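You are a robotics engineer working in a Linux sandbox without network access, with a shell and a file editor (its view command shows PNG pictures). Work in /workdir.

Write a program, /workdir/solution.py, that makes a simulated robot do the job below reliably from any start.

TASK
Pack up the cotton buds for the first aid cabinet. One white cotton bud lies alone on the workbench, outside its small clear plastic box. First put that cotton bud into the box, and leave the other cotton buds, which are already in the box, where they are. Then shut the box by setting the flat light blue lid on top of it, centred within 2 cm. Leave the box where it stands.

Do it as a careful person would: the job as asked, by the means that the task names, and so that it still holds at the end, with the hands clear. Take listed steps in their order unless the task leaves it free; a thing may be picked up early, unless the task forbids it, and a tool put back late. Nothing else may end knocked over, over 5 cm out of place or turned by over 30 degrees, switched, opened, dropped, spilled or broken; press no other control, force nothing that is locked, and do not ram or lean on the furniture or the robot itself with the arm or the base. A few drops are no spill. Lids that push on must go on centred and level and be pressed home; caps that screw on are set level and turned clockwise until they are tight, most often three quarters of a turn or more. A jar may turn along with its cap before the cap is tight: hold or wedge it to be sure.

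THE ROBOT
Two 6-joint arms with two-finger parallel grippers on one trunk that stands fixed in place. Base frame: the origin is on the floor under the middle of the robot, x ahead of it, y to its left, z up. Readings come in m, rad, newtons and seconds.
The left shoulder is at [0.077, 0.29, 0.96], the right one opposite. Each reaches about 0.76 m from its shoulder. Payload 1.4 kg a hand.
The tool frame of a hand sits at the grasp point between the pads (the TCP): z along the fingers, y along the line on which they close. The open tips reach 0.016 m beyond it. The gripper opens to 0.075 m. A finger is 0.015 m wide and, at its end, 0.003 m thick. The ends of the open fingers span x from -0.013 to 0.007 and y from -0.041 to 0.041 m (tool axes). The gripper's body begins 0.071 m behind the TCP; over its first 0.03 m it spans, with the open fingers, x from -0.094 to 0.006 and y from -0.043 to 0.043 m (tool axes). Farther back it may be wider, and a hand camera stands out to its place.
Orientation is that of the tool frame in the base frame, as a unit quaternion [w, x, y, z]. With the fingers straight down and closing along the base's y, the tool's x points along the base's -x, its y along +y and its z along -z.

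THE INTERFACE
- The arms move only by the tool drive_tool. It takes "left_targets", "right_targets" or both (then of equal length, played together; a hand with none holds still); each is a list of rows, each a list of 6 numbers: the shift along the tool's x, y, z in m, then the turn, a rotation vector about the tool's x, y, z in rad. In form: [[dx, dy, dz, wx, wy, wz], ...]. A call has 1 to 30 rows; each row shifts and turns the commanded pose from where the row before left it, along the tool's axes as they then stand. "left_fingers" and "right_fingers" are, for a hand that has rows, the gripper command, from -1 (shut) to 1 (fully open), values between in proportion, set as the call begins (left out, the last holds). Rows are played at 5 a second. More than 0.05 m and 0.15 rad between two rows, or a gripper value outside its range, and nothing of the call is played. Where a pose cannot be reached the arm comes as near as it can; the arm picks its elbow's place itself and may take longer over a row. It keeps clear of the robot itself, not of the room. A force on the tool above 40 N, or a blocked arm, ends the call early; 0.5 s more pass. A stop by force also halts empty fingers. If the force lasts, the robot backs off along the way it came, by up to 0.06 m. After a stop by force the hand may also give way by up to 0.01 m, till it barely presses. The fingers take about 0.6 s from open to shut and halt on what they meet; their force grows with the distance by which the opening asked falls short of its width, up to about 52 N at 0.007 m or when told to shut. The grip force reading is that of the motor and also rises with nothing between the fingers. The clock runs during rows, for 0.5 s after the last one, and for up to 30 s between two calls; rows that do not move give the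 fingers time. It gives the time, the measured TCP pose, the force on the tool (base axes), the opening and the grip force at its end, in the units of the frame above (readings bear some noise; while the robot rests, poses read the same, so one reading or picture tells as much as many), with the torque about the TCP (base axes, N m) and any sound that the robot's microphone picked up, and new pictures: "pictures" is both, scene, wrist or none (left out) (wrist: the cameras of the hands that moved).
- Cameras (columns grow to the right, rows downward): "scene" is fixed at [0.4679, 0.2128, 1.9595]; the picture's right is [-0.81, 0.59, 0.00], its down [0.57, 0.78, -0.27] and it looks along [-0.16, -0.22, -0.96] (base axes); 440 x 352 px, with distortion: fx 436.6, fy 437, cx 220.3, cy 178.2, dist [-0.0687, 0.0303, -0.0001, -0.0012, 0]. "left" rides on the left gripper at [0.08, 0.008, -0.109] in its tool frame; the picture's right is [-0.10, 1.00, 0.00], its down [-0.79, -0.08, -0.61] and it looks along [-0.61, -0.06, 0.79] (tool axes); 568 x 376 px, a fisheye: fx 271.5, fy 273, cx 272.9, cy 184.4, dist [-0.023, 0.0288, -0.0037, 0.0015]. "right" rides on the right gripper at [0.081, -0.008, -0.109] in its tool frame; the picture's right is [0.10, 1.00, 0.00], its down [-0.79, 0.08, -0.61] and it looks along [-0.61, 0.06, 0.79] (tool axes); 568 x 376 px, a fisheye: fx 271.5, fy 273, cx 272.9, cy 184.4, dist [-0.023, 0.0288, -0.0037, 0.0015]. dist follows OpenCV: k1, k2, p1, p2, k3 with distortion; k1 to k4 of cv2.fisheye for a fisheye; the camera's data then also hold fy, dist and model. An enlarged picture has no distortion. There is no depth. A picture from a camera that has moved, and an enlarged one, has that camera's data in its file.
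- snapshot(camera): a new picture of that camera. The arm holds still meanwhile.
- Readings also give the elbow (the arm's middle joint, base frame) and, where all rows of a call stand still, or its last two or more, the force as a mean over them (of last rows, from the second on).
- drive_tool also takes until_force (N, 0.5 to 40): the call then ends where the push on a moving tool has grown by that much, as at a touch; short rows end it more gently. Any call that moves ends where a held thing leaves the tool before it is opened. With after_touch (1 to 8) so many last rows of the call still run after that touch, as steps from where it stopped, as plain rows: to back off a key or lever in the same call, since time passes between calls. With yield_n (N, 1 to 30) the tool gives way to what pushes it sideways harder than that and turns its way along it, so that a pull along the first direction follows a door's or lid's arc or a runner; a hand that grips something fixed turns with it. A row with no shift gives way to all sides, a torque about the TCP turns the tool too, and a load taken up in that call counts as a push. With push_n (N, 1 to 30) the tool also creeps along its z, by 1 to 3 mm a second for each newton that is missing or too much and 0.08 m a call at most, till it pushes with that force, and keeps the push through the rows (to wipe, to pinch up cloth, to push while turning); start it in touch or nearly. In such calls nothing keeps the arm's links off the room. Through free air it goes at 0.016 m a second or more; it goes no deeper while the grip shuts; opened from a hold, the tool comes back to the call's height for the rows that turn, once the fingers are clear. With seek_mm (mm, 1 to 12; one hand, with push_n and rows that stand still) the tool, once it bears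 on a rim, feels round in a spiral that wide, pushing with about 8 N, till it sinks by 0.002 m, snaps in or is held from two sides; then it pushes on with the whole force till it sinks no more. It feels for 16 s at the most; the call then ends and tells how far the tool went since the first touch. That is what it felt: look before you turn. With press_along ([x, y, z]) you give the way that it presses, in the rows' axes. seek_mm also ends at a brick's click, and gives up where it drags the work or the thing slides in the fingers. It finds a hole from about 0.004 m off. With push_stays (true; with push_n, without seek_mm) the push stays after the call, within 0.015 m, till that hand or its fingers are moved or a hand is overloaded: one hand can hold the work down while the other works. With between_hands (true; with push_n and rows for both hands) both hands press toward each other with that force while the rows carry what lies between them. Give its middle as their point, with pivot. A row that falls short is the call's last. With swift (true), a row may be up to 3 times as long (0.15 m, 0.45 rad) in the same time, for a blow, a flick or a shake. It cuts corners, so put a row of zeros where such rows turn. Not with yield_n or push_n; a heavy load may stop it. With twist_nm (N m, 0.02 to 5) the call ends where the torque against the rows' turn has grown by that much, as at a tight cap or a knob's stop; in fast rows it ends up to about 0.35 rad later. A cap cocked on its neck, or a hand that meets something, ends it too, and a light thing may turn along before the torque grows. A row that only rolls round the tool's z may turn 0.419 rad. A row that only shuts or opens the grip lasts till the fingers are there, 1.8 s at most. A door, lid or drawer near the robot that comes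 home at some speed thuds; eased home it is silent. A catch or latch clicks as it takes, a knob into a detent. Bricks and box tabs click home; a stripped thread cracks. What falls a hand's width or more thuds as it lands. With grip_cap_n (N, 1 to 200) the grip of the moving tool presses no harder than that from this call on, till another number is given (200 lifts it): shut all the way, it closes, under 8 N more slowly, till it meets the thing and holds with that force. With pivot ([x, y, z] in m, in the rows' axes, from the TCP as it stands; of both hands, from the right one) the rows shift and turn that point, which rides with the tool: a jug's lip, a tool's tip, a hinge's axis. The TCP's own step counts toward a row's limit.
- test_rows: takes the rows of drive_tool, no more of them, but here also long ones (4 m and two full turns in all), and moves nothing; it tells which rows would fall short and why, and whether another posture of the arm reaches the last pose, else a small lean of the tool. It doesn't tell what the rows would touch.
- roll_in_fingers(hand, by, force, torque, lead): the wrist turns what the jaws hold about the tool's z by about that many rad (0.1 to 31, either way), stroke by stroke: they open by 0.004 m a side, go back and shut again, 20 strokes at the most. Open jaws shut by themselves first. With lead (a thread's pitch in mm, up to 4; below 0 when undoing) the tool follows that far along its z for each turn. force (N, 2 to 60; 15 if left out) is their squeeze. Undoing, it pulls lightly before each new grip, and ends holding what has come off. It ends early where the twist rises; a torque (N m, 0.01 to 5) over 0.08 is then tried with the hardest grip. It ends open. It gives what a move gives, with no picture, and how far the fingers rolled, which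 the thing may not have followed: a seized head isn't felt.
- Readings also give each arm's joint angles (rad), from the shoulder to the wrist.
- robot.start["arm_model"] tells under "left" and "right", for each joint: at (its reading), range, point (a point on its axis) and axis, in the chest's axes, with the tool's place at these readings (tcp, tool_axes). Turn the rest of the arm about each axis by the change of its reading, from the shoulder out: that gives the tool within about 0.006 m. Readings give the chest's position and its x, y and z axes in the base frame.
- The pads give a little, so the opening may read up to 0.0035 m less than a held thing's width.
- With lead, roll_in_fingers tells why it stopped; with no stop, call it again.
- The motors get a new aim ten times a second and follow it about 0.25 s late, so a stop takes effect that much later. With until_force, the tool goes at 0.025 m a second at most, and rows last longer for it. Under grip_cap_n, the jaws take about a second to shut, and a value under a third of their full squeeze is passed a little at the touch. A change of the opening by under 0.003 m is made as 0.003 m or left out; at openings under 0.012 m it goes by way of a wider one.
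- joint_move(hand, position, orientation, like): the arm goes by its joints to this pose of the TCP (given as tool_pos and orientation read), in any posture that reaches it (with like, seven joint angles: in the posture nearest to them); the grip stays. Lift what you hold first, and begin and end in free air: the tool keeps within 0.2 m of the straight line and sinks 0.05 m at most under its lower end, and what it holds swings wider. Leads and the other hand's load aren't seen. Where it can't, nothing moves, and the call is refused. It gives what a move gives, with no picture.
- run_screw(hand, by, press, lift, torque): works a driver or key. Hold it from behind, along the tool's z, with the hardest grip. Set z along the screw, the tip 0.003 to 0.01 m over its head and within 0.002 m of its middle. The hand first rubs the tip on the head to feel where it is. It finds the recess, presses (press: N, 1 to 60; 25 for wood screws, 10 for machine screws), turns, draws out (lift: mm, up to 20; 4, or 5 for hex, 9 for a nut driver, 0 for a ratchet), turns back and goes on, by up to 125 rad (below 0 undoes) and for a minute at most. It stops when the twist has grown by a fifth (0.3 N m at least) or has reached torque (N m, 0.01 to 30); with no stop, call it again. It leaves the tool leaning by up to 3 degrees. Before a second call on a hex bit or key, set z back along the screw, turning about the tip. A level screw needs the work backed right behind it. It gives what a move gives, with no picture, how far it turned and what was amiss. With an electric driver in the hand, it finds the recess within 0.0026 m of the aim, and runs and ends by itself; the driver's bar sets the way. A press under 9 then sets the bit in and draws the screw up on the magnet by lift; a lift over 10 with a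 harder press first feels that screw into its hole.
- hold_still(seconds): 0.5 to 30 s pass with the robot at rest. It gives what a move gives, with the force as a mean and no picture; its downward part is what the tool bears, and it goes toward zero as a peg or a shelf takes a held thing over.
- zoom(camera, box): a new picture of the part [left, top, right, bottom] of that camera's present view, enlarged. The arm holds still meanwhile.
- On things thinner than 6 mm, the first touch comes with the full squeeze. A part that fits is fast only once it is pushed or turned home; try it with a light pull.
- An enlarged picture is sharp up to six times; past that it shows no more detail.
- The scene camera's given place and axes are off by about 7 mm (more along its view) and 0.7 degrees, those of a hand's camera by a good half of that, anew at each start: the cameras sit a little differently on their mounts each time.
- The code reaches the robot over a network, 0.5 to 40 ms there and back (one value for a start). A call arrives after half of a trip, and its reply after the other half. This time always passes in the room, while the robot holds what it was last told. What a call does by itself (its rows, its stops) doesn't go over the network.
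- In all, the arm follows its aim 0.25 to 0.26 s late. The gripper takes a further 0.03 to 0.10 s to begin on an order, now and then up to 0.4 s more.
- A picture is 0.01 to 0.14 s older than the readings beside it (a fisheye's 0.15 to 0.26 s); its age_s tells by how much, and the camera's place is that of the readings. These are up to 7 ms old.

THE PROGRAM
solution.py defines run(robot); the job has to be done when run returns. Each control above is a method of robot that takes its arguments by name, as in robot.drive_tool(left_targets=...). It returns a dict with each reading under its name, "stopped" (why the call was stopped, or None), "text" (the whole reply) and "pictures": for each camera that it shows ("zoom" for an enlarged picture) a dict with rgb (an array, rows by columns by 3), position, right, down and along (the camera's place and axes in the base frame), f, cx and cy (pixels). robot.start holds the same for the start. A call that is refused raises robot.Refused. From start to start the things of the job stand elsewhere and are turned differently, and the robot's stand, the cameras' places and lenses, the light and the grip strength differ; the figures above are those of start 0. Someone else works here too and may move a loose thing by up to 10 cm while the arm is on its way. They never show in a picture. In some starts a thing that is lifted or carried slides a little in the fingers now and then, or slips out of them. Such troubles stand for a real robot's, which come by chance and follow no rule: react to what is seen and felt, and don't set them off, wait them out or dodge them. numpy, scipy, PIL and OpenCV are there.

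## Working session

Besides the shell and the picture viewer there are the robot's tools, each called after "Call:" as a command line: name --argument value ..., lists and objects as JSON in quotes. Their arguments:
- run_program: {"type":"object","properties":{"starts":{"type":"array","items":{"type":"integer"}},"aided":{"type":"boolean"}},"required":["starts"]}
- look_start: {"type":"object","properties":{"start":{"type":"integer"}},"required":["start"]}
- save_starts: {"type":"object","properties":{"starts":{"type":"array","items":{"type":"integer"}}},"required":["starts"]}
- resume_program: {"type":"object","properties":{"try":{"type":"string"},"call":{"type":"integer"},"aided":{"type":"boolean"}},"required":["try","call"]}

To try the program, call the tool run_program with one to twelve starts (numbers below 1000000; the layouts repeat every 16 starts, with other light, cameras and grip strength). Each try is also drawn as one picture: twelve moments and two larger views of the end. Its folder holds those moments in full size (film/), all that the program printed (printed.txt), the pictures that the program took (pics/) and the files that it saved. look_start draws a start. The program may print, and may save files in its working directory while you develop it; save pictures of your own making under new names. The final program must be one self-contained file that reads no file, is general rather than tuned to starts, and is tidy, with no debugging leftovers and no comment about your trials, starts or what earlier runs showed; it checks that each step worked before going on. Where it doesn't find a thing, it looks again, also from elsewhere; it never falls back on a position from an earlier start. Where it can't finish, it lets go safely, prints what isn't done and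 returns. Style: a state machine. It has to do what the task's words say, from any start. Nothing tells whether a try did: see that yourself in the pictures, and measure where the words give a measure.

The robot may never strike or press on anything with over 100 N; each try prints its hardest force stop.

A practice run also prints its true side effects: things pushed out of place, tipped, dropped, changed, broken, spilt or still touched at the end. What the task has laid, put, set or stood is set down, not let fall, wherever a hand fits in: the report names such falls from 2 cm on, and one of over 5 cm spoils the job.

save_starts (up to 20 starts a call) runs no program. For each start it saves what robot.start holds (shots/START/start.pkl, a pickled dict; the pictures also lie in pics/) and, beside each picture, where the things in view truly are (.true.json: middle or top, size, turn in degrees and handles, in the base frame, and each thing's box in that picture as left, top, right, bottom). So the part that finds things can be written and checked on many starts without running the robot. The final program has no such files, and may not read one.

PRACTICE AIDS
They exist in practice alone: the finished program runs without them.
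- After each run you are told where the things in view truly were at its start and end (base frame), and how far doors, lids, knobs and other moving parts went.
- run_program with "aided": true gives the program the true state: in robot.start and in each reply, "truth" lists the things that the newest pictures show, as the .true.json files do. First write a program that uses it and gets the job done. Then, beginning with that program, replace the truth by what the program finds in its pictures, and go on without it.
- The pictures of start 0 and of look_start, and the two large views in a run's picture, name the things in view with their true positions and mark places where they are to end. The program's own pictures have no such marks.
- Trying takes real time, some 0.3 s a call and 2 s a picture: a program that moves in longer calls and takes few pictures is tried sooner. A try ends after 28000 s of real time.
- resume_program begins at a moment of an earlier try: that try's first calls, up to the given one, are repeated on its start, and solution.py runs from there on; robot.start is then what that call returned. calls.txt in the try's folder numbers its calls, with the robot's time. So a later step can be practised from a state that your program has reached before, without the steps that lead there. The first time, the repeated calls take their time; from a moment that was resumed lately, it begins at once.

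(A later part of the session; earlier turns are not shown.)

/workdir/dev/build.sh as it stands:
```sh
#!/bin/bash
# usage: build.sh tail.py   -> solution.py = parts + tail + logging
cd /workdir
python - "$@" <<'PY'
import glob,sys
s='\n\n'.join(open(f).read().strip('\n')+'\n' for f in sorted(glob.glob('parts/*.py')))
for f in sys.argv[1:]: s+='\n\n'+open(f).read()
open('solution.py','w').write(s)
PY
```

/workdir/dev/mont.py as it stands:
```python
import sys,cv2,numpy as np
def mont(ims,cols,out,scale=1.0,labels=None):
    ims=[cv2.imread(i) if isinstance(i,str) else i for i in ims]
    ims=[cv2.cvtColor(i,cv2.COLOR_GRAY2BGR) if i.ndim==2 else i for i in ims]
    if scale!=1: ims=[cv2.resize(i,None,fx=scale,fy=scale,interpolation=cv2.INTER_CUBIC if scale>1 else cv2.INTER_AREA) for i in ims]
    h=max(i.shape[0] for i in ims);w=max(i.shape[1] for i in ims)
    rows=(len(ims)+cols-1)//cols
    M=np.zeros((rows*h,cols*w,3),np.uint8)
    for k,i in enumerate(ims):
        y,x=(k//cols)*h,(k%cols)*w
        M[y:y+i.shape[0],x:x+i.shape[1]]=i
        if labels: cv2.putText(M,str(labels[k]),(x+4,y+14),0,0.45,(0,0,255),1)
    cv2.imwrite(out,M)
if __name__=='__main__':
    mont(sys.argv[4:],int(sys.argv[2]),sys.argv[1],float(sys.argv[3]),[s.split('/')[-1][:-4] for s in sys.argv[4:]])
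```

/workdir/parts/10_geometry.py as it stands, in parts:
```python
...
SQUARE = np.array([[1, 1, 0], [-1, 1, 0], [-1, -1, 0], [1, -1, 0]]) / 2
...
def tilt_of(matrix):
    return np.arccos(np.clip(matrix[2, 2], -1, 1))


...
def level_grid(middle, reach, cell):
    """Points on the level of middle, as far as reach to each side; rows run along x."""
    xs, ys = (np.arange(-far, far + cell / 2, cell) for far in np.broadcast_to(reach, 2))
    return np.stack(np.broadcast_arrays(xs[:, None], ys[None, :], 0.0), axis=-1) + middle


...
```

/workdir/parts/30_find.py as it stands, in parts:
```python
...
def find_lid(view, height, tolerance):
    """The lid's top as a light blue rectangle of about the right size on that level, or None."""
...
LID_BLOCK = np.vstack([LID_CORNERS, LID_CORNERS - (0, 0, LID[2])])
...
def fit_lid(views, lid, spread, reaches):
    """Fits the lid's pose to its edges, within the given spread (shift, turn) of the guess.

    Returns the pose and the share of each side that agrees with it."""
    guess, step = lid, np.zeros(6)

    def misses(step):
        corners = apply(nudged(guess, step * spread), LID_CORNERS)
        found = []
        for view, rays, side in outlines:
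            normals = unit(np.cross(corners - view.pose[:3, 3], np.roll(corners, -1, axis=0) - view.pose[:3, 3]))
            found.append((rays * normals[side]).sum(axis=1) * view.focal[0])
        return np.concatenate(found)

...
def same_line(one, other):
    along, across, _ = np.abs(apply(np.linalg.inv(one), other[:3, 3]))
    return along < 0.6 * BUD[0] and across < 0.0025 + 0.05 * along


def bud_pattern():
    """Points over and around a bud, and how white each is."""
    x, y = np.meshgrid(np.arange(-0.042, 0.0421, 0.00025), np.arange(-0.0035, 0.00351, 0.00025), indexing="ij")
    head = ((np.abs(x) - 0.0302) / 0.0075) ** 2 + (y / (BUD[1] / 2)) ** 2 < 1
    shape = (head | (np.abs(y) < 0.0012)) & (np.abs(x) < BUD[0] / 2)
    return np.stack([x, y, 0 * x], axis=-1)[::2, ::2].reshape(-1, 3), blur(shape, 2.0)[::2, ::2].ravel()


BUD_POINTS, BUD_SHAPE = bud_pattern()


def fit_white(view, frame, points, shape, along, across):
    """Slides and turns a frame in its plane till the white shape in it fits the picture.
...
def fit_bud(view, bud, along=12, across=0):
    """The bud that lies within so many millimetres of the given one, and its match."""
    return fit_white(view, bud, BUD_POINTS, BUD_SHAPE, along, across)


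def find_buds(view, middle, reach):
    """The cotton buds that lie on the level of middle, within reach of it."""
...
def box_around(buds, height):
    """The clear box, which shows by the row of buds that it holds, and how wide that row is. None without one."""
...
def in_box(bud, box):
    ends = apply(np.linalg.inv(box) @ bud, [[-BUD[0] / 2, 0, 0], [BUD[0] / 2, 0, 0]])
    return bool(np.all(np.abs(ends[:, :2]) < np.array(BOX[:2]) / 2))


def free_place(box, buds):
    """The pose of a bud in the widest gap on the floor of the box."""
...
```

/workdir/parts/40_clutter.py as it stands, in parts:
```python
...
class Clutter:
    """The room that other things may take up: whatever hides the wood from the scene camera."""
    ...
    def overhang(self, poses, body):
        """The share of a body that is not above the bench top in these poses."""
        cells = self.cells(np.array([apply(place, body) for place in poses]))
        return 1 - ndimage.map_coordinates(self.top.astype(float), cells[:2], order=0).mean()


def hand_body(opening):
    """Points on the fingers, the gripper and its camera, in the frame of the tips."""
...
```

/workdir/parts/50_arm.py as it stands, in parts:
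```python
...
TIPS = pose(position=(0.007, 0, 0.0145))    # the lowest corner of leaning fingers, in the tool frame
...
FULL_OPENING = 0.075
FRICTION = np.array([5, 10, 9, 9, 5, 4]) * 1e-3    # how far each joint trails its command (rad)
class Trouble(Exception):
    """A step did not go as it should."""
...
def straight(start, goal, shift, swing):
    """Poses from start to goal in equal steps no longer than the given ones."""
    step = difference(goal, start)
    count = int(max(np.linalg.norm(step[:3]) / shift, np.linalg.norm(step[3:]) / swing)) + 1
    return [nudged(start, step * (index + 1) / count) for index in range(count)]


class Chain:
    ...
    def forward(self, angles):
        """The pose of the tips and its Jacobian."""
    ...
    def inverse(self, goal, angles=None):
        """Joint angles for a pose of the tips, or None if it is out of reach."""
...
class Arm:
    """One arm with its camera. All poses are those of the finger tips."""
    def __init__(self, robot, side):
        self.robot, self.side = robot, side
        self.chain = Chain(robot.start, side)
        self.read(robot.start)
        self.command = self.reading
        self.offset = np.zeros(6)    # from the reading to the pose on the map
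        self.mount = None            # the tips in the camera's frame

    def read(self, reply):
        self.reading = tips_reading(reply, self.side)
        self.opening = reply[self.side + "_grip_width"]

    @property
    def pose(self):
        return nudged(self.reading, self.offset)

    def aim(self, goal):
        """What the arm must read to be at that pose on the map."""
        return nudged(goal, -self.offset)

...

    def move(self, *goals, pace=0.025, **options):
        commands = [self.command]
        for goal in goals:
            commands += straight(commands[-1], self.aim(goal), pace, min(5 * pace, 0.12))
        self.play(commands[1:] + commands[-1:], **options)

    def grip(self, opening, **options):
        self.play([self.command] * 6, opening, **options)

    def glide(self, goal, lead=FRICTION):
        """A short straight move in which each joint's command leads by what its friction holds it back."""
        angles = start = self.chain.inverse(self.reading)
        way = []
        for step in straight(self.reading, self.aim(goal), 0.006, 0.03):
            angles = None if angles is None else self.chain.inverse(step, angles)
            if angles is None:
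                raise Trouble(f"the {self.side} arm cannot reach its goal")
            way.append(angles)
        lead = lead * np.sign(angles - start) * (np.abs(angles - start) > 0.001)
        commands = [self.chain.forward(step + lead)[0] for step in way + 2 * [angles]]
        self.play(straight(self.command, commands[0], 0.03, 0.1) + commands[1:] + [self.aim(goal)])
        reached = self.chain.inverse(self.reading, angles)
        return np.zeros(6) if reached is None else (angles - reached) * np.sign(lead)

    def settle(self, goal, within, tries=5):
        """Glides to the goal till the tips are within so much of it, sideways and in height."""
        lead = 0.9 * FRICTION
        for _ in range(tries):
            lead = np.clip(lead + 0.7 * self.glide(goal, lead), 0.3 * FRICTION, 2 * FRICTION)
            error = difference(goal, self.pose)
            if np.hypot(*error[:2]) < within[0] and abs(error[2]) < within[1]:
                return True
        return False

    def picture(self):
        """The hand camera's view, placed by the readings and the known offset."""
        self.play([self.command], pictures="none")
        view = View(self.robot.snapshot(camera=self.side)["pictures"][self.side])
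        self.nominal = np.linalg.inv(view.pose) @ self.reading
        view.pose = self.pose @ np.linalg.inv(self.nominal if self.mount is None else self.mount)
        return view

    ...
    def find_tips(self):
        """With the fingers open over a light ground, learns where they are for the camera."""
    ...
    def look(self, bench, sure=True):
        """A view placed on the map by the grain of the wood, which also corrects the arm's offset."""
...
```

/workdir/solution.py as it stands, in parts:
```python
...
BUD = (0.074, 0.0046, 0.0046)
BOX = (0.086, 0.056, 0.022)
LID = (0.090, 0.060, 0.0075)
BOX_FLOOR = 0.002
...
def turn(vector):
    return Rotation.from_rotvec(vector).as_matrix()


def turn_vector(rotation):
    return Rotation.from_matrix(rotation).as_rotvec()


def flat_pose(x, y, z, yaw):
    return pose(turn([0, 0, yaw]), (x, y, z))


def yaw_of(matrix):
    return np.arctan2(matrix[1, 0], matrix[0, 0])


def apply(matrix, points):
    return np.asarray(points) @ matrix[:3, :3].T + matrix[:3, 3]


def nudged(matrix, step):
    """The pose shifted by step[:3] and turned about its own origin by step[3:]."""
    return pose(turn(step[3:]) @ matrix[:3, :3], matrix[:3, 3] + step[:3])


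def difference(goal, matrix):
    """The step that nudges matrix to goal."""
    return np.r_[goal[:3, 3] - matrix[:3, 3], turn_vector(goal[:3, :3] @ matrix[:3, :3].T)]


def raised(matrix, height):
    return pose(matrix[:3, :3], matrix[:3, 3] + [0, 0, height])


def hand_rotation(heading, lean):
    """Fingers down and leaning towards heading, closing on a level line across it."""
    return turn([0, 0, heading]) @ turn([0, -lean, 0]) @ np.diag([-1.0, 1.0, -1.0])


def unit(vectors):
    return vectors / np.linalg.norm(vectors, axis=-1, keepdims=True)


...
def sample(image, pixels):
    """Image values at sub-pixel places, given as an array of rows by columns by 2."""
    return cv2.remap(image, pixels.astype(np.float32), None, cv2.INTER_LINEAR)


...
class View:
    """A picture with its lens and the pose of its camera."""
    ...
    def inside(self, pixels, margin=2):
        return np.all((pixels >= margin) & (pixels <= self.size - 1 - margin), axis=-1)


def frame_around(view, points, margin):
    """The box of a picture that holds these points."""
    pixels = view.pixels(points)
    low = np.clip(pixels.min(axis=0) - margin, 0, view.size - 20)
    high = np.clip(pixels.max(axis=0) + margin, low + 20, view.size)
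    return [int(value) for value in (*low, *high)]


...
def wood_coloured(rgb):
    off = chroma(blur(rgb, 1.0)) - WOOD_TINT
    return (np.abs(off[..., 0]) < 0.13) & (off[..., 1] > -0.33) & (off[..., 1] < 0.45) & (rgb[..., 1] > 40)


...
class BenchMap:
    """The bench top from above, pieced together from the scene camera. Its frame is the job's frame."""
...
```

```bash
cd /workdir; python - <<'EOF'
p='parts/50_arm.py';s=open(p).read()
a=s.index('    def move(self');b=s.index('    def picture(self')
s=s[:a]+'''    def move(self, *goals, pace=0.025, **options):
        commands = [self.command]
        for goal in goals:
            commands += straight(commands[-1], self.aim(goal), pace, min(5 * pace, 0.12))
        self.play(commands[1:] + commands[-1:], **options)

    def rest_at(self, goal):
        """Names a pose outright, in free air, so that the command is known exactly again."""
        tool = self.aim(goal) @ np.linalg.inv(TIPS)
        x, y, z, w = Rotation.from_matrix(tool[:3, :3]).as_quat().tolist()
        self.read(self.robot.joint_move(hand=self.side, position=tool[:3, 3].tolist(), orientation=[w, x, y, z], like=self.angles))
        self.command = self.aim(goal)

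    def grip(self, opening, **options):
        self.play([self.command] * 7, opening, **options)

    def glide(self, goal, free=True):
        """A short straight move in which each joint's command leads by what its friction holds it back.

        In free air, what is still missing at the end improves the leads."""
        way = [self.chain.inverse(self.reading)]
        for step in straight(self.reading, self.aim(goal), 0.006, 0.03):
            way.append(None if way[-1] is None else self.chain.inverse(step, way[-1]))
        if way[-1] is None:
            raise Trouble(f"the {self.side} arm cannot reach its goal")
        travel = way[-1] - way[0]
        moving, which = np.abs(travel) > 0.001, ((travel > 0).astype(int), np.arange(6))
        commands = [self.chain.forward(angles + self.leads[which] * moving)[0] for angles in way[1:] + 2 * way[-1:]]
        self.play(straight(self.command, commands[0], 0.03, 0.1) + commands[1:] + [self.aim(goal)])
        reached = self.chain.inverse(self.reading, way[-1])
        if free and reached is not None:
            self.leads[which] += 0.5 * np.clip(way[-1] - reached, -FRICTION, FRICTION) * moving

    def settle(self, goal, sideways, upwards, tries=5):
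        """Glides to the goal till the tips are within so much of it."""
        for _ in range(tries):
            error = difference(goal, self.pose)
            if np.hypot(*error[:2]) < sideways and abs(error[2]) < upwards and np.linalg.norm(error[3:]) < 0.012:
                return
            self.glide(goal)

'''+s[b:]
s=s.replace('''        self.mount = None            # the tips in the camera's frame
''','''        self.mount = None            # the tips in the camera's frame
        self.leads = np.array([-FRICTION, FRICTION])
''').replace('''        self.opening = reply[self.side + "_grip_width"]
''','''        self.opening = reply[self.side + "_grip_width"]
        self.angles = list(reply[self.side + "_joint angles"])
''')
open(p,'w').write(s)
EOF
cat > parts/60_plan.py <<'EOF'
# ---------------------------------------------------------------- choosing grips and ways

CARRY = 0.04    # how high above the bench top things are carried
TOUCH = 0.0013  # how high the tips are above the bench top when the pads touch it
HALF_TURN = flat_pose(0, 0, 0, np.pi)


def stood_off(hand, back=0.025, up=0.08):
    """The hand above and behind that pose, from where its camera sees what it is to grip."""
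    return pose(hand[:3, :3], hand[:3, 3] + unit(hand[:3, 0] * (1, 1, 0)) * back + (0, 0, up))


def choose_grip(arms, clutter, thing, goal, depth, slides, opening):
    """The arm, the grip in the thing's frame and the turn of thing and goal that best suit reach and room."""
    body, table = hand_body(opening), clutter.points[0, 0, 2]
    options = []
    for start, end, lean, slide in itertools.product((thing, thing @ HALF_TURN), (goal, goal @ HALF_TURN), range(10, 55, 5), slides):
        grip = pose(hand_rotation(0, np.radians(lean)), (slide, 0, -depth))
        pick, place = start @ grip, end @ grip
        leans = np.degrees(np.arcsin([-pick[2, 0], -place[2, 0]]))
        if leans.max() < 37:
            risk = sum(clutter.risk([hand, raised(hand, 0.02), stood_off(hand)], body) for hand in (pick, place))
            options.append((risk + 12 * abs(slide) + 0.02 * abs(lean - 25), start, end, grip))
    best, least = None, np.inf
    for (cost, start, end, grip), arm in itertools.product(sorted(options, key=lambda option: option[0]), arms):
        if cost >= least:
            break
        pick, place = start @ grip, end @ grip
        above = [pose(hand[:3, :3], (*hand[:2, 3], table + CARRY + 0.01)) for hand in (pick, place)]
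        poses = [stood_off(pick), pick] + straight(*above, 0.08, 0.5) + [place, stood_off(place)]
        slack = arm.chain.slack([arm.aim(hand) for hand in poses])
        cost += 6 * max(0, 0.75 - slack) + 0.3 * (arm.mount is None)
        if slack > 0.2 and cost < least:
            best, least = (arm, start, end, grip), cost
    if best is None:
        raise Trouble("neither arm reaches both the thing and its place")
    return best


def choose_way(arm, clutter, goal, load=None):
    """Poses that lead the arm to the goal clear of other things, and keep a load low and over the bench."""
    body = hand_body(arm.opening) if load is None else np.vstack([hand_body(arm.opening), load])
    whole = difference(goal, arm.pose)
    aside = (-0.1, -0.05, 0, 0.05, 0.1)
    options = []
    for x, y, z, share in itertools.product(aside, aside, (0, 0.05), (0, 0.5, 1)):
        via = nudged(arm.pose, np.r_[whole[:3] / 2 + (x, y, z), whole[3:] * share])
        poses = straight(arm.pose, via, 0.02, 0.2) + straight(via, goal, 0.02, 0.2)
        length = np.linalg.norm(np.diff([arm.pose[:3, 3], via[:3, 3], goal[:3, 3]], axis=0), axis=1).sum()
        cost = length + 0.02 * abs(share - 0.5) + 0.04 * len(poses) * clutter.risk(poses, body)
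        if load is not None:
            cost += 6 * z + clutter.overhang(poses, load)
        options.append((cost, via, poses))
    for _, via, poses in sorted(options, key=lambda option: option[0]):
        if arm.chain.slack([arm.aim(hand) for hand in poses[::2] + [goal]]) > 0.12:
            return via, goal
    raise Trouble(f"the {arm.side} arm finds no way")


def hooked(seat, corner, outside, depth, rise):
    """The lid tipped towards one corner, whose skirt is so far outside its seat and so deep below the box's rim.

    The corners next to that one are higher by rise."""
    low = np.array([*corner, -2]) * LID / 2
    tip = turn([-corner[1] * rise / LID[1], corner[0] * rise / LID[0], 0])
    return seat @ pose(tip, low + (*(outside * np.array(corner)), LID_SKIRT - depth)) @ pose(position=-low)
EOF
cat > parts/45_survey.py <<'EOF'
# ---------------------------------------------------------------- what is where

class Survey:
    """The bench and the things of the job, as the scene camera shows them with the arms out of the way."""

    def __init__(self, robot, height):
        self.robot = robot
        self.wide = View(robot.snapshot(camera="scene")["pictures"]["scene"])
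        self.height, self.lid, self.box, self.buds, self.row = height, None, None, [], 0.0
        self.bench = None
        self.seek_lid(self.wide, self.close_up)
        if self.height is not None:
            self.map_bench()

    def close_up(self, view, points, margin):
        picture = self.robot.zoom(camera="scene", box=frame_around(view, points, margin))["pictures"]["zoom"]
        return View(picture, view.gains)

    def map_bench(self):
        points = level_grid((*MIDDLE, self.height), REACH, 0.01)
        pixels = self.wide.pixels(points)
        wood = points[ndimage.binary_opening(wood_coloured(sample(self.wide.rgb, pixels)), iterations=2)]
        views = [self.wide]
        for middle in level_grid((*MIDDLE, self.height), (0.09, 0.27), 0.18).reshape(-1, 3):
            tile = wood[np.abs(wood - middle).max(axis=1) < 0.11]
            if len(tile) > 40:
                views.append(self.close_up(self.wide, tile, 4))
        self.bench = BenchMap(views, self.height)
        self.seek_buds(self.bench, MIDDLE, REACH, lambda _, points, margin: self.close_up(self.wide, points, margin))

    def seek_lid(self, view, close_up):
        """Finds the lid. As it lies flat at first, its size then tells the height of the bench top."""
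        known = self.height is not None
        lid = find_lid(view, self.height + 2 * LID[2] if known else 0.8, 0.25)
        if lid is None:
            return
        close = close_up(view, apply(lid, LID_BLOCK), 12)
        lid, sides = fit_lid([close], lid, (0.02, 0.02, 0.05, 1e-5, 1e-5, 0.1), (20, 6, 3))
        if known and (abs(lid[2, 3] - self.height - LID[2]) > 0.003 or np.sort(sides)[1] < 0.6):
            lid, sides = fit_lid([close], lid, (0.01, 0.01, 0.01, 0.1, 0.1, 0.1), (20, 10, 6, 3))
        if np.sort(sides)[1] > 0.3:
            self.lid = lid
            self.height = self.height if known else lid[2, 3] - LID[2]

    def seek_buds(self, view, middle, reach, close_up):
        self.add_buds(find_buds(view, (*middle, self.height + BUD[2] / 2), reach))
        if self.box is not None and view.inside(view.pixels(self.box[:3, 3]), 10):
            close = close_up(view, apply(self.box, SQUARE * BOX * 1.4), 6)
            self.add_buds(find_buds(close, self.box[:3, 3] + (0, 0, BOX_FLOOR + BUD[2] / 2), 0.07), self.box)

    def add_buds(self, buds, near=None):
        self.buds = buds + [old for old in self.buds if not any(same_line(old, new) for new in buds)]
        self.box, self.row = box_around(self.buds, self.height)

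    @property
    def box_is_plain(self):
        """Whether the row of buds is seen from wall to wall, so that it tells just where the box is."""
        return self.row > BOX[1] - 0.017

    @property
    def boxed(self):
        return [bud for bud in self.buds if self.box is not None and in_box(bud, self.box)]

    @property
    def loose(self):
        return [bud for bud in self.buds if self.box is None or not in_box(bud, self.box)]
EOF
cat > parts/70_job.py <<'EOF'
# ---------------------------------------------------------------- the job

PARK = {"left": (0.25, 0.47, 1.0), "right": (0.25, -0.47, 1.0)}
LOOKOUTS = ((0.42, -0.08), (0.42, 0.14), (0.56, 0.03), (0.42, 0.34), (0.56, 0.24), (0.42, -0.28))
SEATED = BOX[2] + LID[2] - LID_SKIRT    # how high the top of the shut lid is
MOST_TROUBLES = 12


class Job:
    """A state machine: each state is a method that returns the next one."""

    def __init__(self, robot):
        self.robot = robot
        self.arms = [Arm(robot, side) for side in PARK]
        self.parked = set()
        self.seen = self.clutter = None
        self.box = None           # where the box was last seen
        self.bud_count = None     # how many buds there are in all
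        self.bud_in = False
        self.shut_at = None       # where the lid was seen seated
        self.arm = None           # the arm at work
        self.origin = None        # where it took what it holds
        self.held = None          # that thing, in the frame of the tips
        self.goal = None
        self.seatings = 0

    def run(self):
        state, troubles = self.survey, 0
        while state is not None:
            try:
                state = state()
            except (Trouble, self.robot.Refused) as trouble:
                print("Trouble:", trouble)
                troubles += 1
                state = self.recover if troubles < MOST_TROUBLES else self.give_up if troubles == MOST_TROUBLES else self.report

    # ---- states

    def survey(self):
        self.park()
        self.seen = Survey(self.robot, self.seen and self.seen.height)
        if self.missing():
            return self.look_around
        return self.decide

    def look_around(self):
        """Looks for what the scene camera does not show with a hand camera, from one place after another."""
        seen = self.seen
        hints = [thing[:2, 3] for thing in (seen.box, self.box) if thing is not None]
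        for spot in hints[:1] + list(LOOKOUTS):
            arm = self.look_at(spot)
            if arm is None:
                continue
            view = arm.picture() if seen.bench is None else arm.look(seen.bench, sure=False)
            if seen.lid is None:
                seen.seek_lid(view, arm.close_up)
            if seen.height is not None and seen.bench is None:
                return self.survey
            if seen.bench is not None:
                seen.seek_buds(view, spot, 0.16, arm.close_up)
            if not self.missing():
                break
        return self.decide

    def decide(self):
        seen = self.seen
        if seen.lid is None:
            raise Trouble("the lid is not to be seen")
        if not self.covered():
            if seen.box is None:
                raise Trouble("the box is not to be seen")
            self.box = seen.box
        self.clutter = Clutter(seen.bench, self.box, seen.lid)
        if self.covered():
            stayed = self.shut_at is not None and np.linalg.norm((seen.lid - self.shut_at)[:2, 3]) < 0.005
            return self.report if stayed else self.pick_lid
        self.shut_at = None
        if seen.loose:
            self.bud_in, self.bud_count = False, len(seen.buds)
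            return self.pick_bud
        if self.bud_count is None or not (self.bud_in or len(seen.boxed) >= self.bud_count):
            raise Trouble("the lone cotton bud is not to be seen")
        self.bud_in = True
        return self.pick_lid

    def pick_bud(self):
        seen = self.seen
        bud = min(seen.loose, key=lambda bud: np.linalg.norm(bud[:2, 3] - self.box[:2, 3]))
        place = raised(free_place(self.box, seen.boxed), 0.006)
        arm, bud, self.goal, grip = choose_grip(self.arms, self.clutter, bud, place, BUD[2] / 2 - TOUCH, (0,), 0.024)
        bud = self.bud_near(self.approach(arm, bud @ grip), bud)
        arm.move(raised(bud @ grip, 0.025), pace=0.015, opening=0.024)
        bud = self.bud_near(arm.look(seen.bench), bud)
        arm.settle(raised(bud @ grip, 0.012), 0.002, 0.003)
        for push in (0.003, 0.005, 0.007):
            arm.glide(raised(bud @ grip, -push), free=False)
            view = arm.look(seen.bench)
            if arm.pose[2, 3] < (bud @ grip)[2, 3] + 0.0005:
                break
        bud, match = fit_white(view, bud, *BUD_HALF, 4, 2)
        if match < 0.7 or abs(apply(np.linalg.inv(arm.pose), bud[:3, 3])[1]) > 0.008:
            raise Trouble("the cotton bud is not between the fingers")
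        self.origin = raised(arm.pose, 0.003)
        along = apply(np.linalg.inv(bud), arm.pose[:3, 3])[0]
        arm.grip(0, grip_cap_n=20)
        self.held = np.linalg.inv(pose(position=(along, 0, 0)) @ grip)
        arm.glide(self.at_height(arm.pose, CARRY))
        self.check_bud(arm.look(seen.bench))
        return self.lay_bud

    def lay_bud(self):
        arm, seen = self.arm, self.seen
        load = apply(self.held, np.linspace((-BUD[0] / 2, 0, 0), (BUD[0] / 2, 0, 0), 12))
        arm.move(*choose_way(arm, self.clutter, self.at_height(self.goal @ np.linalg.inv(self.held), CARRY), load), pace=0.02)
        view = arm.look(seen.bench)
        self.follow_box(view)
        self.check_bud(view)
        place = self.goal @ np.linalg.inv(self.held)
        arm.settle(self.at_height(place, BOX[2] + 0.006), 0.001, 0.003)
        arm.look(seen.bench)
        arm.settle(place, 0.001, 0.0015)
        view = arm.look(seen.bench)
        self.check_bud(view)
        if not in_box(arm.pose @ self.held, self.box) or arm.pose[2, 3] > place[2, 3] + 0.004:
            raise Trouble("the cotton bud does not go down into the box")
        arm.grip(0.015)
        self.origin = None
        self.bud_in = True
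        return self.survey

    def pick_lid(self):
        seen = self.seen
        seat = raised(self.box, SEATED)
        slides = np.arange(-0.032, 0.033, 0.008)
        arm, lid, self.goal, grip = choose_grip(self.arms, self.clutter, seen.lid, seat, LID[2] - 0.002, slides, FULL_OPENING)
        lid = self.lid_near(self.approach(arm, lid @ grip), lid, 0.01, (20, 8, 4, 3))
        if self.is_seated(lid):
            self.shut_at = lid
            return self.survey
        arm.move(raised(lid @ grip, 0.025), pace=0.015)
        lid = self.lid_near(arm.look(seen.bench), lid, 0.005, (8, 4, 3))
        arm.settle(raised(lid @ grip, 0.012), 0.0015, 0.003)
        for _ in range(3):
            arm.glide(raised(lid @ grip, -0.001), free=False)
            if arm.pose[2, 3] < (lid @ grip)[2, 3] + 0.001:
                break
        self.origin = arm.pose
        arm.grip(0, grip_cap_n=25)
        self.held = np.linalg.inv(arm.pose) @ lid
        self.held[1, 3] = 0
        self.check_lid(arm.look(seen.bench))
        arm.glide(self.at_height(arm.pose, CARRY))
        self.check_lid(arm.look(seen.bench))
        return self.carry_lid

    def carry_lid(self):
        arm = self.arm
        load = apply(self.held, level_grid((0, 0, -LID[2]), np.array(LID[:2]) / 2, 0.01).reshape(-1, 3))
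        arm.move(*choose_way(arm, self.clutter, self.at_height(self.goal @ np.linalg.inv(self.held), CARRY), load), pace=0.02)
        return self.set_lid

    def set_lid(self):
        """Hooks the skirt of one corner over the box, draws it snug and lowers the rest of the lid."""
        arm, bench = self.arm, self.seen.bench
        view = arm.look(bench)
        self.check_lid(view)
        self.follow_box(view, apply(arm.pose @ self.held, LID_BLOCK))
        play = 0.0013 + 0.0006 * min(self.seatings, 3)
        self.seatings += 1

        def hand(corner, outside, depth, rise):
            return hooked(self.goal, corner, outside, depth, rise) @ np.linalg.inv(self.held)

        corner = max(((-1, -1), (-1, 1)), key=lambda corner: arm.chain.slack([arm.aim(hand(corner, 0, -0.004, 0.008))]))
        for _ in range(2):
            arm.settle(hand(corner, play, -0.004, 0.008), 0.0008, 0.002)
            self.check_lid(arm.look(bench))
        for outside, depth, rise in ((play, 0.0035, 0.008), (-play, 0.0045, 0.008), (-play, 0.0055, 0)):
            arm.glide(hand(corner, outside, depth, rise), free=False)
            self.check_lid(arm.look(bench))
        lid = arm.pose @ self.held
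        if lid[2, 3] > self.goal[2, 3] + 0.003 and self.seatings % 3:
            arm.glide(self.at_height(hand(corner, 0, 0, 0), CARRY))
            return self.set_lid
        arm.grip(FULL_OPENING)
        self.origin = None
        arm.move(raised(arm.pose, 0.03), pace=0.01)
        lid = self.lid_near(arm.look(bench), lid, 0.005, (12, 6, 3))
        if not self.is_seated(lid):
            raise Trouble("the lid does not sit right on the box")
        self.shut_at = lid
        return self.survey

    def recover(self):
        self.put_back()
        return self.survey

    def give_up(self):
        self.put_back()
        self.park()
        return self.report

    def report(self):
        if not self.bud_in:
            print("Not done: the lone cotton bud is not in the box.")
        if self.shut_at is None:
            print("Not done: the lid does not shut the box.")
        if self.bud_in and self.shut_at is not None:
            print("Done: the cotton bud is in the box and the lid is on.")

    # ---- what the states share

    def covered(self):
        """Whether the lid lies on the box."""
        lid = self.seen.lid
        return (self.box is not None and lid is not None and lid[2, 3] > self.seen.height + BOX[2] - 0.004
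                and np.linalg.norm(lid[:2, 3] - self.box[:2, 3]) < 0.04)

    def missing(self):
        seen = self.seen
        if seen.lid is None or self.covered():
            return seen.lid is None
        return not seen.box_is_plain or not (seen.loose or len(seen.boxed) == self.bud_count)

    def is_seated(self, lid):
        return abs(lid[2, 3] - self.seen.height - SEATED) < 0.0015 and tilt_of(lid) < 0.03

    def at_height(self, hand, height):
        return raised(hand, self.seen.height + height - hand[2, 3])

    def park(self, but=None):
        for arm in self.arms:
            if arm is but or arm.side in self.parked:
                continue
            goal = nudged(pose(hand_rotation(0, 0), PARK[arm.side]), arm.offset)
            if self.clutter is not None and arm.pose[2, 3] < self.seen.height + TALLEST:
                self.withdraw(arm)
                arm.move(*choose_way(arm, self.clutter, goal), pace=0.04)
            else:
                arm.move(goal, pace=0.04)
            arm.rest_at(goal)
            self.parked.add(arm.side)

    def withdraw(self, arm):
        clear = self.at_height(arm.pose, max(arm.pose[2, 3] - self.seen.height, CARRY + 0.01))
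        for back in (0.025, 0.05, 0.08):
            away = self.at_height(stood_off(clear, back), max(clear[2, 3] - self.seen.height, 0.09))
            if arm.chain.slack([arm.aim(away)]) > 0.15:
                break
        arm.move(clear, away, pace=0.015)

    def put_back(self):
        """Sets down what the arm may hold where it took it."""
        origin, self.origin = self.origin, None
        if origin is None:
            return
        arm = self.arm
        if arm.opening > 0.01 or abs(self.origin_width) < 0.01:
            arm.move(self.at_height(arm.pose, CARRY), pace=0.01)
            arm.move(*choose_way(arm, self.clutter, self.at_height(origin, CARRY)), pace=0.02)
            arm.look(self.seen.bench, sure=False)
            arm.glide(origin, free=False)
        arm.grip(arm.opening + 0.016)

    def look_at(self, spot):
        """Brings a hand camera over that spot, high above all things. Returns its arm, or None if none reaches."""
        height = 0.8 if self.seen.height is None else self.seen.height
        for arm, lean in itertools.product(sorted(self.arms, key=lambda arm: -spot[1] * PARK[arm.side][1]), (20, 30)):
            way = unit(np.subtract(spot, arm.chain.points[0, :2]))
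            hand = pose(hand_rotation(np.arctan2(way[1], way[0]), np.radians(lean)), (*(spot - 0.06 * way), height + TALLEST + 0.02))
            if arm.chain.slack(straight(arm.reading, arm.aim(hand), 0.05, 0.3)) > 0.2:
                self.park(but=arm)
                self.parked.discard(arm.side)
                arm.move(hand, pace=0.04, opening=FULL_OPENING)
                return arm
        return None

    def approach(self, arm, pick):
        """Brings the open hand to where it sees the thing, and returns that view."""
        self.park(but=arm)
        self.parked.discard(arm.side)
        self.arm = arm
        arm.move(*choose_way(arm, self.clutter, stood_off(pick)), pace=0.04, opening=FULL_OPENING)
        for lower in (0.01, 0.02, 0.03):
            if arm.mount is not None or arm.find_tips():
                break
            arm.look(self.seen.bench)
            arm.move(raised(stood_off(pick), -lower))
        return arm.look(self.seen.bench)

    def bud_near(self, view, bud):
        bud, match = fit_bud(view, bud, 8, 4)
        if match < 0.75:
            raise Trouble("the cotton bud is no longer where it was")
        return bud

    def lid_near(self, view, lid, spread, reaches):
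        lid, sides = fit_lid([view], lid, (spread,) * 3 + (10 * spread,) * 3, reaches)
        if np.sort(sides)[1] < 0.3 or sides.mean() < 0.45:
            raise Trouble("the lid is not where it should be")
        return lid

    def check_bud(self, view):
        bud, match = fit_white(view, self.arm.pose @ self.held, *BUD_HALF, 10, 1)
        if match < 0.6:
            raise Trouble("the cotton bud is not in the fingers as it should be")
        self.held = np.linalg.inv(self.arm.pose) @ bud

    def check_lid(self, view):
        if abs(self.arm.opening - LID[1]) > 0.005:
            raise Trouble("the lid is not in the fingers")
        self.held = np.linalg.inv(self.arm.pose) @ self.lid_near(view, self.arm.pose @ self.held, 0.005, (16, 6, 3))

    def follow_box(self, view, cover=None):
        """Makes sure that the box is still there, and keeps the goal with it."""
        box, match = follow_box(view, self.box, self.seen.boxed, cover)
        if match < 0.6:
            raise Trouble("the box is no longer where it was")
        shift = box @ np.linalg.inv(self.box)
        self.seen.buds = [shift @ bud for bud in self.seen.boxed]
        self.seen.box = self.box = box
        self.goal = shift @ self.goal


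def run(robot):
    Job(robot).run()
EOF
python - <<'EOF'
p='parts/30_find.py';s=open(p).read()
s=s.replace('''BUD_POINTS, BUD_SHAPE = bud_pattern()
''','''BUD_POINTS, BUD_SHAPE = bud_pattern()
BUD_HALF = BUD_POINTS[BUD_POINTS[:, 0] < -0.01], BUD_SHAPE[BUD_POINTS[:, 0] < -0.01]    # what the fingers leave in view
''')
s=s.replace('''    guess, step = lid, np.zeros(6)
''','''    guess, step, spread = lid, np.zeros(6), np.array(spread)
''')
open(p,'w').write(s)
p='parts/70_job.py';s=open(p).read()
s=s.replace("if arm.opening > 0.01 or abs(self.origin_width) < 0.01:","if abs(arm.opening - self.width) < 0.01:")
s=s.replace("self.origin = raised(arm.pose, 0.003)","self.origin, self.width = raised(arm.pose, 0.003), 0.0")
s=s.replace("        self.origin = arm.pose\n","        self.origin, self.width = arm.pose, LID[1]\n")
s=s.replace("        self.held = None ","        self.width = 0.0          # how wide that thing is\n        self.held = None ")
open(p,'w').write(s)
EOF
cat > dev/tail_dev.py <<'EOF'

# ---- development logging only
import pickle as _pickle, traceback as _tb, time as _time
np.set_printoptions(precision=2,suppress=True,linewidth=200)
_out=None;_log=[];_now=[0,0]
def _fmt(d): return np.round(np.r_[d[:3]*1000,np.degrees(d[3:])],2)
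def _p(T): return None if T is None else _fmt(np.r_[T[:3,3],turn_vector(T[:3,:3])])
def _say(*a): print('[%d %.0fs]'%tuple(_now),*a,file=_out,flush=True)
def _note(tag,data): _log.append(("note",{"tag":tag},data))
class _Logged:
    def __init__(s, robot):
        s._r = robot; s.start = robot.start; s.Refused = robot.Refused; _log.append(("start", {}, robot.start))
    def __getattr__(s, name):
        def call(**kw):
            _now[0]+=1
            r = getattr(s._r, name)(**kw); _log.append((name, kw, r)); _now[1]=r.get('time',_now[1])
            if r.get('stopped') or 'out of reach' in r['text']: _say('STOPPED',r['stopped'])
            for k in r:
                if 'sound' in k or 'heard' in k: _say('SOUND',r[k])
            return r
        return call
def _wrap(cls,name,after=None,before=None):
    f=getattr(cls,name) if cls else globals()[name]
    def g(*a,**k):
        b=before(*a,**k) if before else None
        r=f(*a,**k)
        if after: after(r,b,*a,**k)
        return r
    g.__name__=name
    setattr(cls,name,g) if cls else globals().__setitem__(name,g)
for _n in 'survey look_around decide pick_bud lay_bud pick_lid carry_lid set_lid recover give_up report'.split():
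    if hasattr(Job,_n): _wrap(Job,_n,before=lambda s,_n=_n:_say('==',_n))
_wrap(Job,'decide',before=lambda s:_say('  h',s.seen.height,'lid',_p(s.seen.lid),'box',_p(s.seen.box),'row %.1f'%(s.seen.row*1e3),'boxed',[round(float(apply(np.linalg.inv(s.seen.box),b[:3,3])[1])*1e3,1) for b in s.seen.boxed],'loose',[_p(b) for b in s.seen.loose]))
_wrap(Arm,'look',lambda r,b,s,bench,**k:(_say('  look %.2f'%bench.last[0],'off',_fmt(s.offset),'d',_fmt(s.offset-b),'z %.1f'%((s.pose[2,3]-bench.height)*1e3),'w',s.opening),_note('view',(r.pose,r.gains,s.pose))),lambda s,*a,**k:s.offset.copy())
_wrap(Arm,'find_tips',lambda r,b,s:_say('  tips',r,_fmt(difference(s.mount,s.nominal)) if r else ''))
_wrap(Arm,'glide',lambda r,b,s,goal,**k:(_say('  glide',_fmt(difference(goal,b[0])),'err',_fmt(difference(s.pose,goal))),_note('glide',(s.side,b[1],s.aim(goal),s.reading,b[2],k))),lambda s,*a,**k:(s.pose,s.reading,s.leads.copy()))
_wrap(None,'choose_grip',lambda r,b,*a:_say('  grip',r[0].side,'yaw %.0f -> %.0f'%(np.degrees(yaw_of(r[1])),np.degrees(yaw_of(r[2]))),'lean %.0f slide %.0f'%(np.degrees(np.arcsin(-r[3][2,0])),r[3][0,3]*1e3),'cpu %.1f'%(_time.process_time()-b)),lambda *a:_time.process_time())
_wrap(None,'choose_way',lambda r,b,arm,c,goal,load=None:_say('  way',_fmt(difference(r[0],nudged(arm.pose,difference(goal,arm.pose)/2)))))
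_wrap(None,'fit_white',lambda r,b,v,f,p,sh,al,ac:ac and _say('  white %.2f'%r[1],len(p),_fmt(np.r_[(np.linalg.inv(f)@r[0])[:3,3],0,0,yaw_of(np.linalg.inv(f)@r[0])])[[0,1,5]]))
_wrap(None,'fit_lid',lambda r,b,v,l,*a:_say('  lid',_p(r[0]),'d',_fmt(difference(r[0],l)),r[1]))
_wrap(Job,'check_lid',lambda r,b,s,v:_say('  lid-goal',_p(np.linalg.inv(s.goal)@s.arm.pose@s.held)))
_wrap(Trouble,'__init__',before=lambda s,*a:_say('TROUBLE',*a))
_run = run
def run(robot):
    global _out
    _out=open('out.txt','w')
    try: _run(_Logged(robot))
    finally: _pickle.dump(_log, open("log.pkl", "wb"))
EOF
dev/build.sh dev/tail_dev.py; python -c "
import solution"; wc -l solution.py
```

```text
1322 solution.py
```

Call:
run_program --starts '[0]' --aided true

```text
start 0: the program ran to its end; ended at 70 s after 53 calls; force stops 0; side effects: none; picture: runs/008_start0/film.png
truly, at the start (base frame, m): cotton bud middle [0.42, 0.1, 0.782], turned -60.0 degrees; cotton bud box middle [0.43, -0.12, 0.791], turned -90.0 degrees; cotton bud box lid middle [0.469, -0.006, 0.784], turned 0.0 degrees; wax applicator middle [0.49, 0.17, 0.807], turned -90.0 degrees; cotton bud middle [0.409, -0.12, 0.784], turned -90.0 degrees; cotton bud middle [0.415, -0.122, 0.784], turned -90.0 degrees; cotton bud middle [0.421, -0.118, 0.784], turned -90.0 degrees; cotton bud middle [0.433, -0.121, 0.784], turned -90.0 degrees; cotton bud middle [0.439, -0.118, 0.784], turned -90.0 degrees; cotton bud middle [0.445, -0.122, 0.784], turned -90.0 degrees; cotton bud middle [0.451, -0.119, 0.784], turned -90.0 degrees; wax tin middle [0.52, 0.3, 0.797], turned -90.0 degrees; bandage roll middle [0.53, -0.06, 0.805]; bandage roll middle [0.54, -0.135, 0.805]; box of gauze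 pads middle [0.65, 0.11, 0.832], turned -96.0 degrees; box of gauze pads middle [0.67, 0.22, 0.832], turned -82.0 degrees
truly, at the end (base frame, m): cotton bud middle [0.419, 0.098, 0.782], turned -60.0 degrees; cotton bud box middle [0.43, -0.12, 0.791], turned -90.0 degrees; cotton bud box lid middle [0.469, -0.006, 0.784], turned 0.0 degrees; wax tin middle [0.52, 0.3, 0.797], turned -90.0 degrees; wax applicator middle [0.49, 0.17, 0.807], turned -90.0 degrees; spare shelf middle [0.43, 0.63, 0.789], turned -89.0 degrees; screw tin middle [0.67, 0.39, 0.79], turned -98.0 degrees; box of gauze pads middle [0.67, 0.22, 0.832], turned -82.0 degrees; hinge middle [0.652, 0.526, 0.783], turned -80.0 degrees; box of gauze pads middle [0.65, 0.11, 0.832], turned -96.0 degrees
Trouble: the cotton bud is not in the fingers as it should be
Trouble: the left arm finds no way
Trouble: the left arm finds no way
Trouble: the left arm finds no way
Trouble: the left arm finds no way
Trouble: the left arm finds no way
Trouble: the left arm finds no way
Trouble: the left arm finds no way
Trouble: the left arm finds no way
Trouble: the left arm finds no way
Trouble: the left arm finds no way
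Trouble: the left arm finds no way
Trouble: the left arm finds no way
Not done: the lone cotton bud is not in the box.
Not done: the lid does not shut the box.
```

```bash
cd /workdir; head -50 runs/008_start0/out.txt; ls runs/008_start0/pics | grep png | tr '\n' ' '
```

```text
[0 0s] == survey
[6 6s]   lid [454.92 -13.27 778.44  -0.     0.    -0.55] d [ -0.08  -5.27 -21.56  -0.     0.    -0.55] [1. 1. 1. 1.]
[15 6s]   h 0.7709393952454677 lid [454.92 -13.27 778.44  -0.     0.    -0.55] box [ 414.48 -127.52  770.94    0.      0.     89.36] row 42.2 boxed [21.1, 15.1, 9.0, -3.0, -9.0, -15.1, -21.1] loose [array([406.73,  93.56, 773.24,   0.  ,   0.  , -60.55])]
[15 6s] == decide
[15 6s] == pick_bud
[15 6s]   grip left yaw -61 -> -91 lean 25 slide 0 cpu 0.2
[15 6s]   way [ 0. 50.  0.  0.  0.  0.]
[19 13s]   tips True [ 0.23 -0.72  2.82  0.   -0.    0.  ]
[21 14s]   look 0.77 off [-10.17  -3.66  -9.2    1.18  -0.04  -2.96] d [-10.17  -3.66  -9.2    1.18  -0.04  -2.96] z 74.7 w 0.0751
[21 14s]   white 0.90 2535 [ 1.12  0.02 -0.28]
[24 18s]   look 0.78 off [-10.38  -3.53  -9.59   1.32   0.02  -3.02] d [-0.21  0.13 -0.39  0.14  0.06 -0.06] z 28.6 w 0.0244
[24 18s]   white 0.93 2535 [-0.07  0.03  0.28]
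[25 20s]   glide [  3.1   -2.69 -15.27  -0.3   -0.11   0.52] err [-0.44  0.43 -0.03  0.07 -0.12 -0.14]
[26 22s]   glide [  0.44  -0.43 -14.97  -0.07   0.12   0.14] err [-0.27  0.17  3.47 -0.14  0.01 -0.08]
[28 22s]   look 0.74 off [-10.94  -4.66  -9.76   1.29  -0.12  -3.17] d [-0.56 -1.13 -0.17 -0.04 -0.14 -0.15] z 1.6 w 0.0244
[28 22s]   white 0.96 960 [-1.22  0.21 -0.15]
[30 28s]   glide [ 0.   0.  38.4  0.   0.   0. ] err [-2.21  0.37 -2.3   0.26  0.37 -0.14]
[32 29s]   look 0.78 off [-10.69  -3.88  -9.92   1.24  -0.09  -2.99] d [ 0.24  0.78 -0.16 -0.04  0.04  0.18] z 37.6 w 0.0014
[32 29s]   white 0.98 960 [-0.04 -0.16  0.34]
[32 29s] == lay_bud
[32 29s]   way [  0. 100.   0.   0.   0.   0.]
[35 34s]   look 0.79 off [-11.15  -3.94 -12.51   1.36  -0.41  -2.85] d [-0.45 -0.07 -2.58  0.12 -0.32  0.13] z 43.9 w 0.0014
[35 34s]   white 0.91 5915 [-0.89  0.11 -0.13]
[35 34s]   white 0.56 960 [ 0.18 -0.32 -0.44]
[35 34s] TROUBLE the cotton bud is not in the fingers as it should be
[35 34s] == recover
[36 35s]   way [0. 0. 0. 0. 0. 0.]
[39 39s]   look 0.79 off [-11.3   -5.21 -10.12   1.21  -0.06  -3.27] d [-0.15 -1.27  2.39 -0.16  0.35 -0.42] z 37.7 w 0.0014
[40 42s]   glide [  2.82   2.61 -33.15  -0.11  -0.98   0.82] err [ 0.58 -0.94 -0.25 -0.04 -0.09 -0.07]
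[41 44s] == survey
[42 46s] TROUBLE the left arm finds no way
[42 46s] == recover
[42 46s] == survey
[43 48s] TROUBLE the left arm finds no way
[43 48s] == recover
[43 48s] == survey
[44 50s] TROUBLE the left arm finds no way
[44 50s] == recover
[44 50s] == survey
[45 53s] TROUBLE the left arm finds no way
[45 53s] == recover
[45 53s] == survey
[46 55s] TROUBLE the left arm finds no way
[46 55s] == recover
[46 55s] == survey
[47 57s] TROUBLE the left arm finds no way
[47 57s] == recover
[47 57s] == survey
[48 59s] TROUBLE the left arm finds no way
[48 59s] == recover
000_left.png 000_right.png 000_scene.png 006_scene.png 007_zoom.png 008_zoom.png 009_zoom.png 010_zoom.png 011_zoom.png 012_zoom.png 013_zoom.png 014_zoom.png 015_zoom.png 016_zoom.png 020_left.png 021_zoom.png 023_left.png 027_left.png 032_left.png 037_left.png 041_left.png 046_left.png 
```

```bash
cd /workdir; P=runs/008_start0/pics; python - <<'EOF'
import sys;sys.path.insert(0,'dev')
from mont import mont;import cv2
P='runs/008_start0/pics/'
mont([cv2.imread(P+f)[0:240,150:400] for f in ('027_left.png','032_left.png','037_left.png')],3,'v1.png',2)
EOF
```

```text
(no output)
```

View /workdir/v1.png

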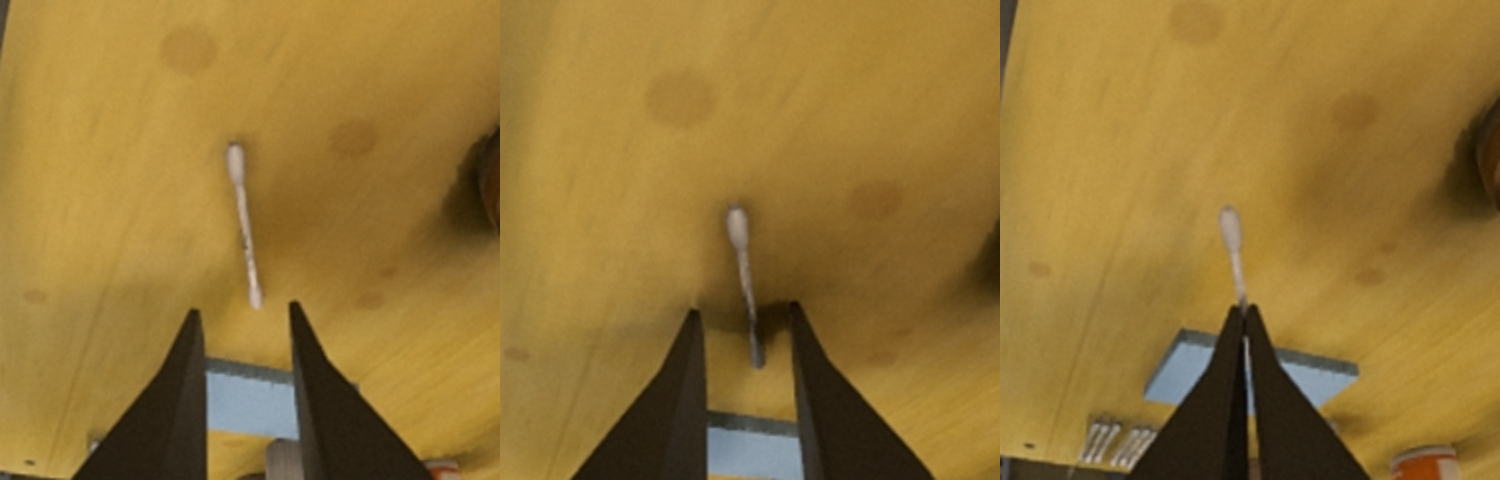

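```bash
cd /workdir; python - <<'EOF'
p='parts/70_job.py';s=open(p).read()
s=s.replace("pose(hand_rotation(0, 0), PARK[arm.side])","pose(hand_rotation(0, 0.3), PARK[arm.side])")
s=s.replace('PARK = {"left": (0.25, 0.47, 1.0), "right": (0.25, -0.47, 1.0)}','PARK = {"left": (0.27, 0.47, 1.0), "right": (0.27, -0.47, 1.0)}')
s=s.replace('''        view = arm.look(seen.bench)
        self.follow_box(view)
        self.check_bud(view)
''','''        self.follow_box(arm.look(seen.bench))
''')
open(p,'w').write(s)
EOF
dev/build.sh dev/tail_dev.py
```

```text
(no output)
```

Call:
run_program --starts '[0]' --aided true

```text
start 0: the program ran to its end; ended at 135 s after 134 calls; force stops 0; side effects: none; picture: runs/009_start0/film.png
truly, at the start (base frame, m): cotton bud middle [0.42, 0.1, 0.782], turned -60.0 degrees; cotton bud box middle [0.43, -0.12, 0.791], turned -90.0 degrees; cotton bud box lid middle [0.469, -0.006, 0.784], turned 0.0 degrees; wax applicator middle [0.49, 0.17, 0.807], turned -90.0 degrees; cotton bud middle [0.409, -0.12, 0.784], turned -90.0 degrees; cotton bud middle [0.415, -0.122, 0.784], turned -90.0 degrees; cotton bud middle [0.421, -0.118, 0.784], turned -90.0 degrees; cotton bud middle [0.433, -0.121, 0.784], turned -90.0 degrees; cotton bud middle [0.439, -0.118, 0.784], turned -90.0 degrees; cotton bud middle [0.445, -0.122, 0.784], turned -90.0 degrees; cotton bud middle [0.451, -0.119, 0.784], turned -90.0 degrees; wax tin middle [0.52, 0.3, 0.797], turned -90.0 degrees; bandage roll middle [0.53, -0.06, 0.805]; bandage roll middle [0.54, -0.135, 0.805]; box of gauze pads middle [0.65, 0.11, 0.832], turned -96.0 degrees; box of gauze pads middle [0.67, 0.22, 0.832], turned -82.0 degrees
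truly, at the end (base frame, m): cotton bud middle [0.418, -0.12, 0.784], turned -91.0 degrees; cotton bud box middle [0.421, -0.119, 0.791], turned -90.0 degrees; cotton bud box lid middle [0.421, -0.119, 0.8], turned -90.0 degrees; spare shelf middle [0.43, 0.63, 0.789], turned -89.0 degrees; wax tin middle [0.52, 0.3, 0.797], turned -90.0 degrees; wax applicator middle [0.49, 0.17, 0.807], turned -90.0 degrees; cotton bud middle [0.397, -0.119, 0.784], turned -90.0 degrees; cotton bud middle [0.402, -0.12, 0.784], turned -90.0 degrees; cotton bud middle [0.407, -0.117, 0.784], turned -91.0 degrees
Done: the cotton bud is in the box and the lid is on.
```

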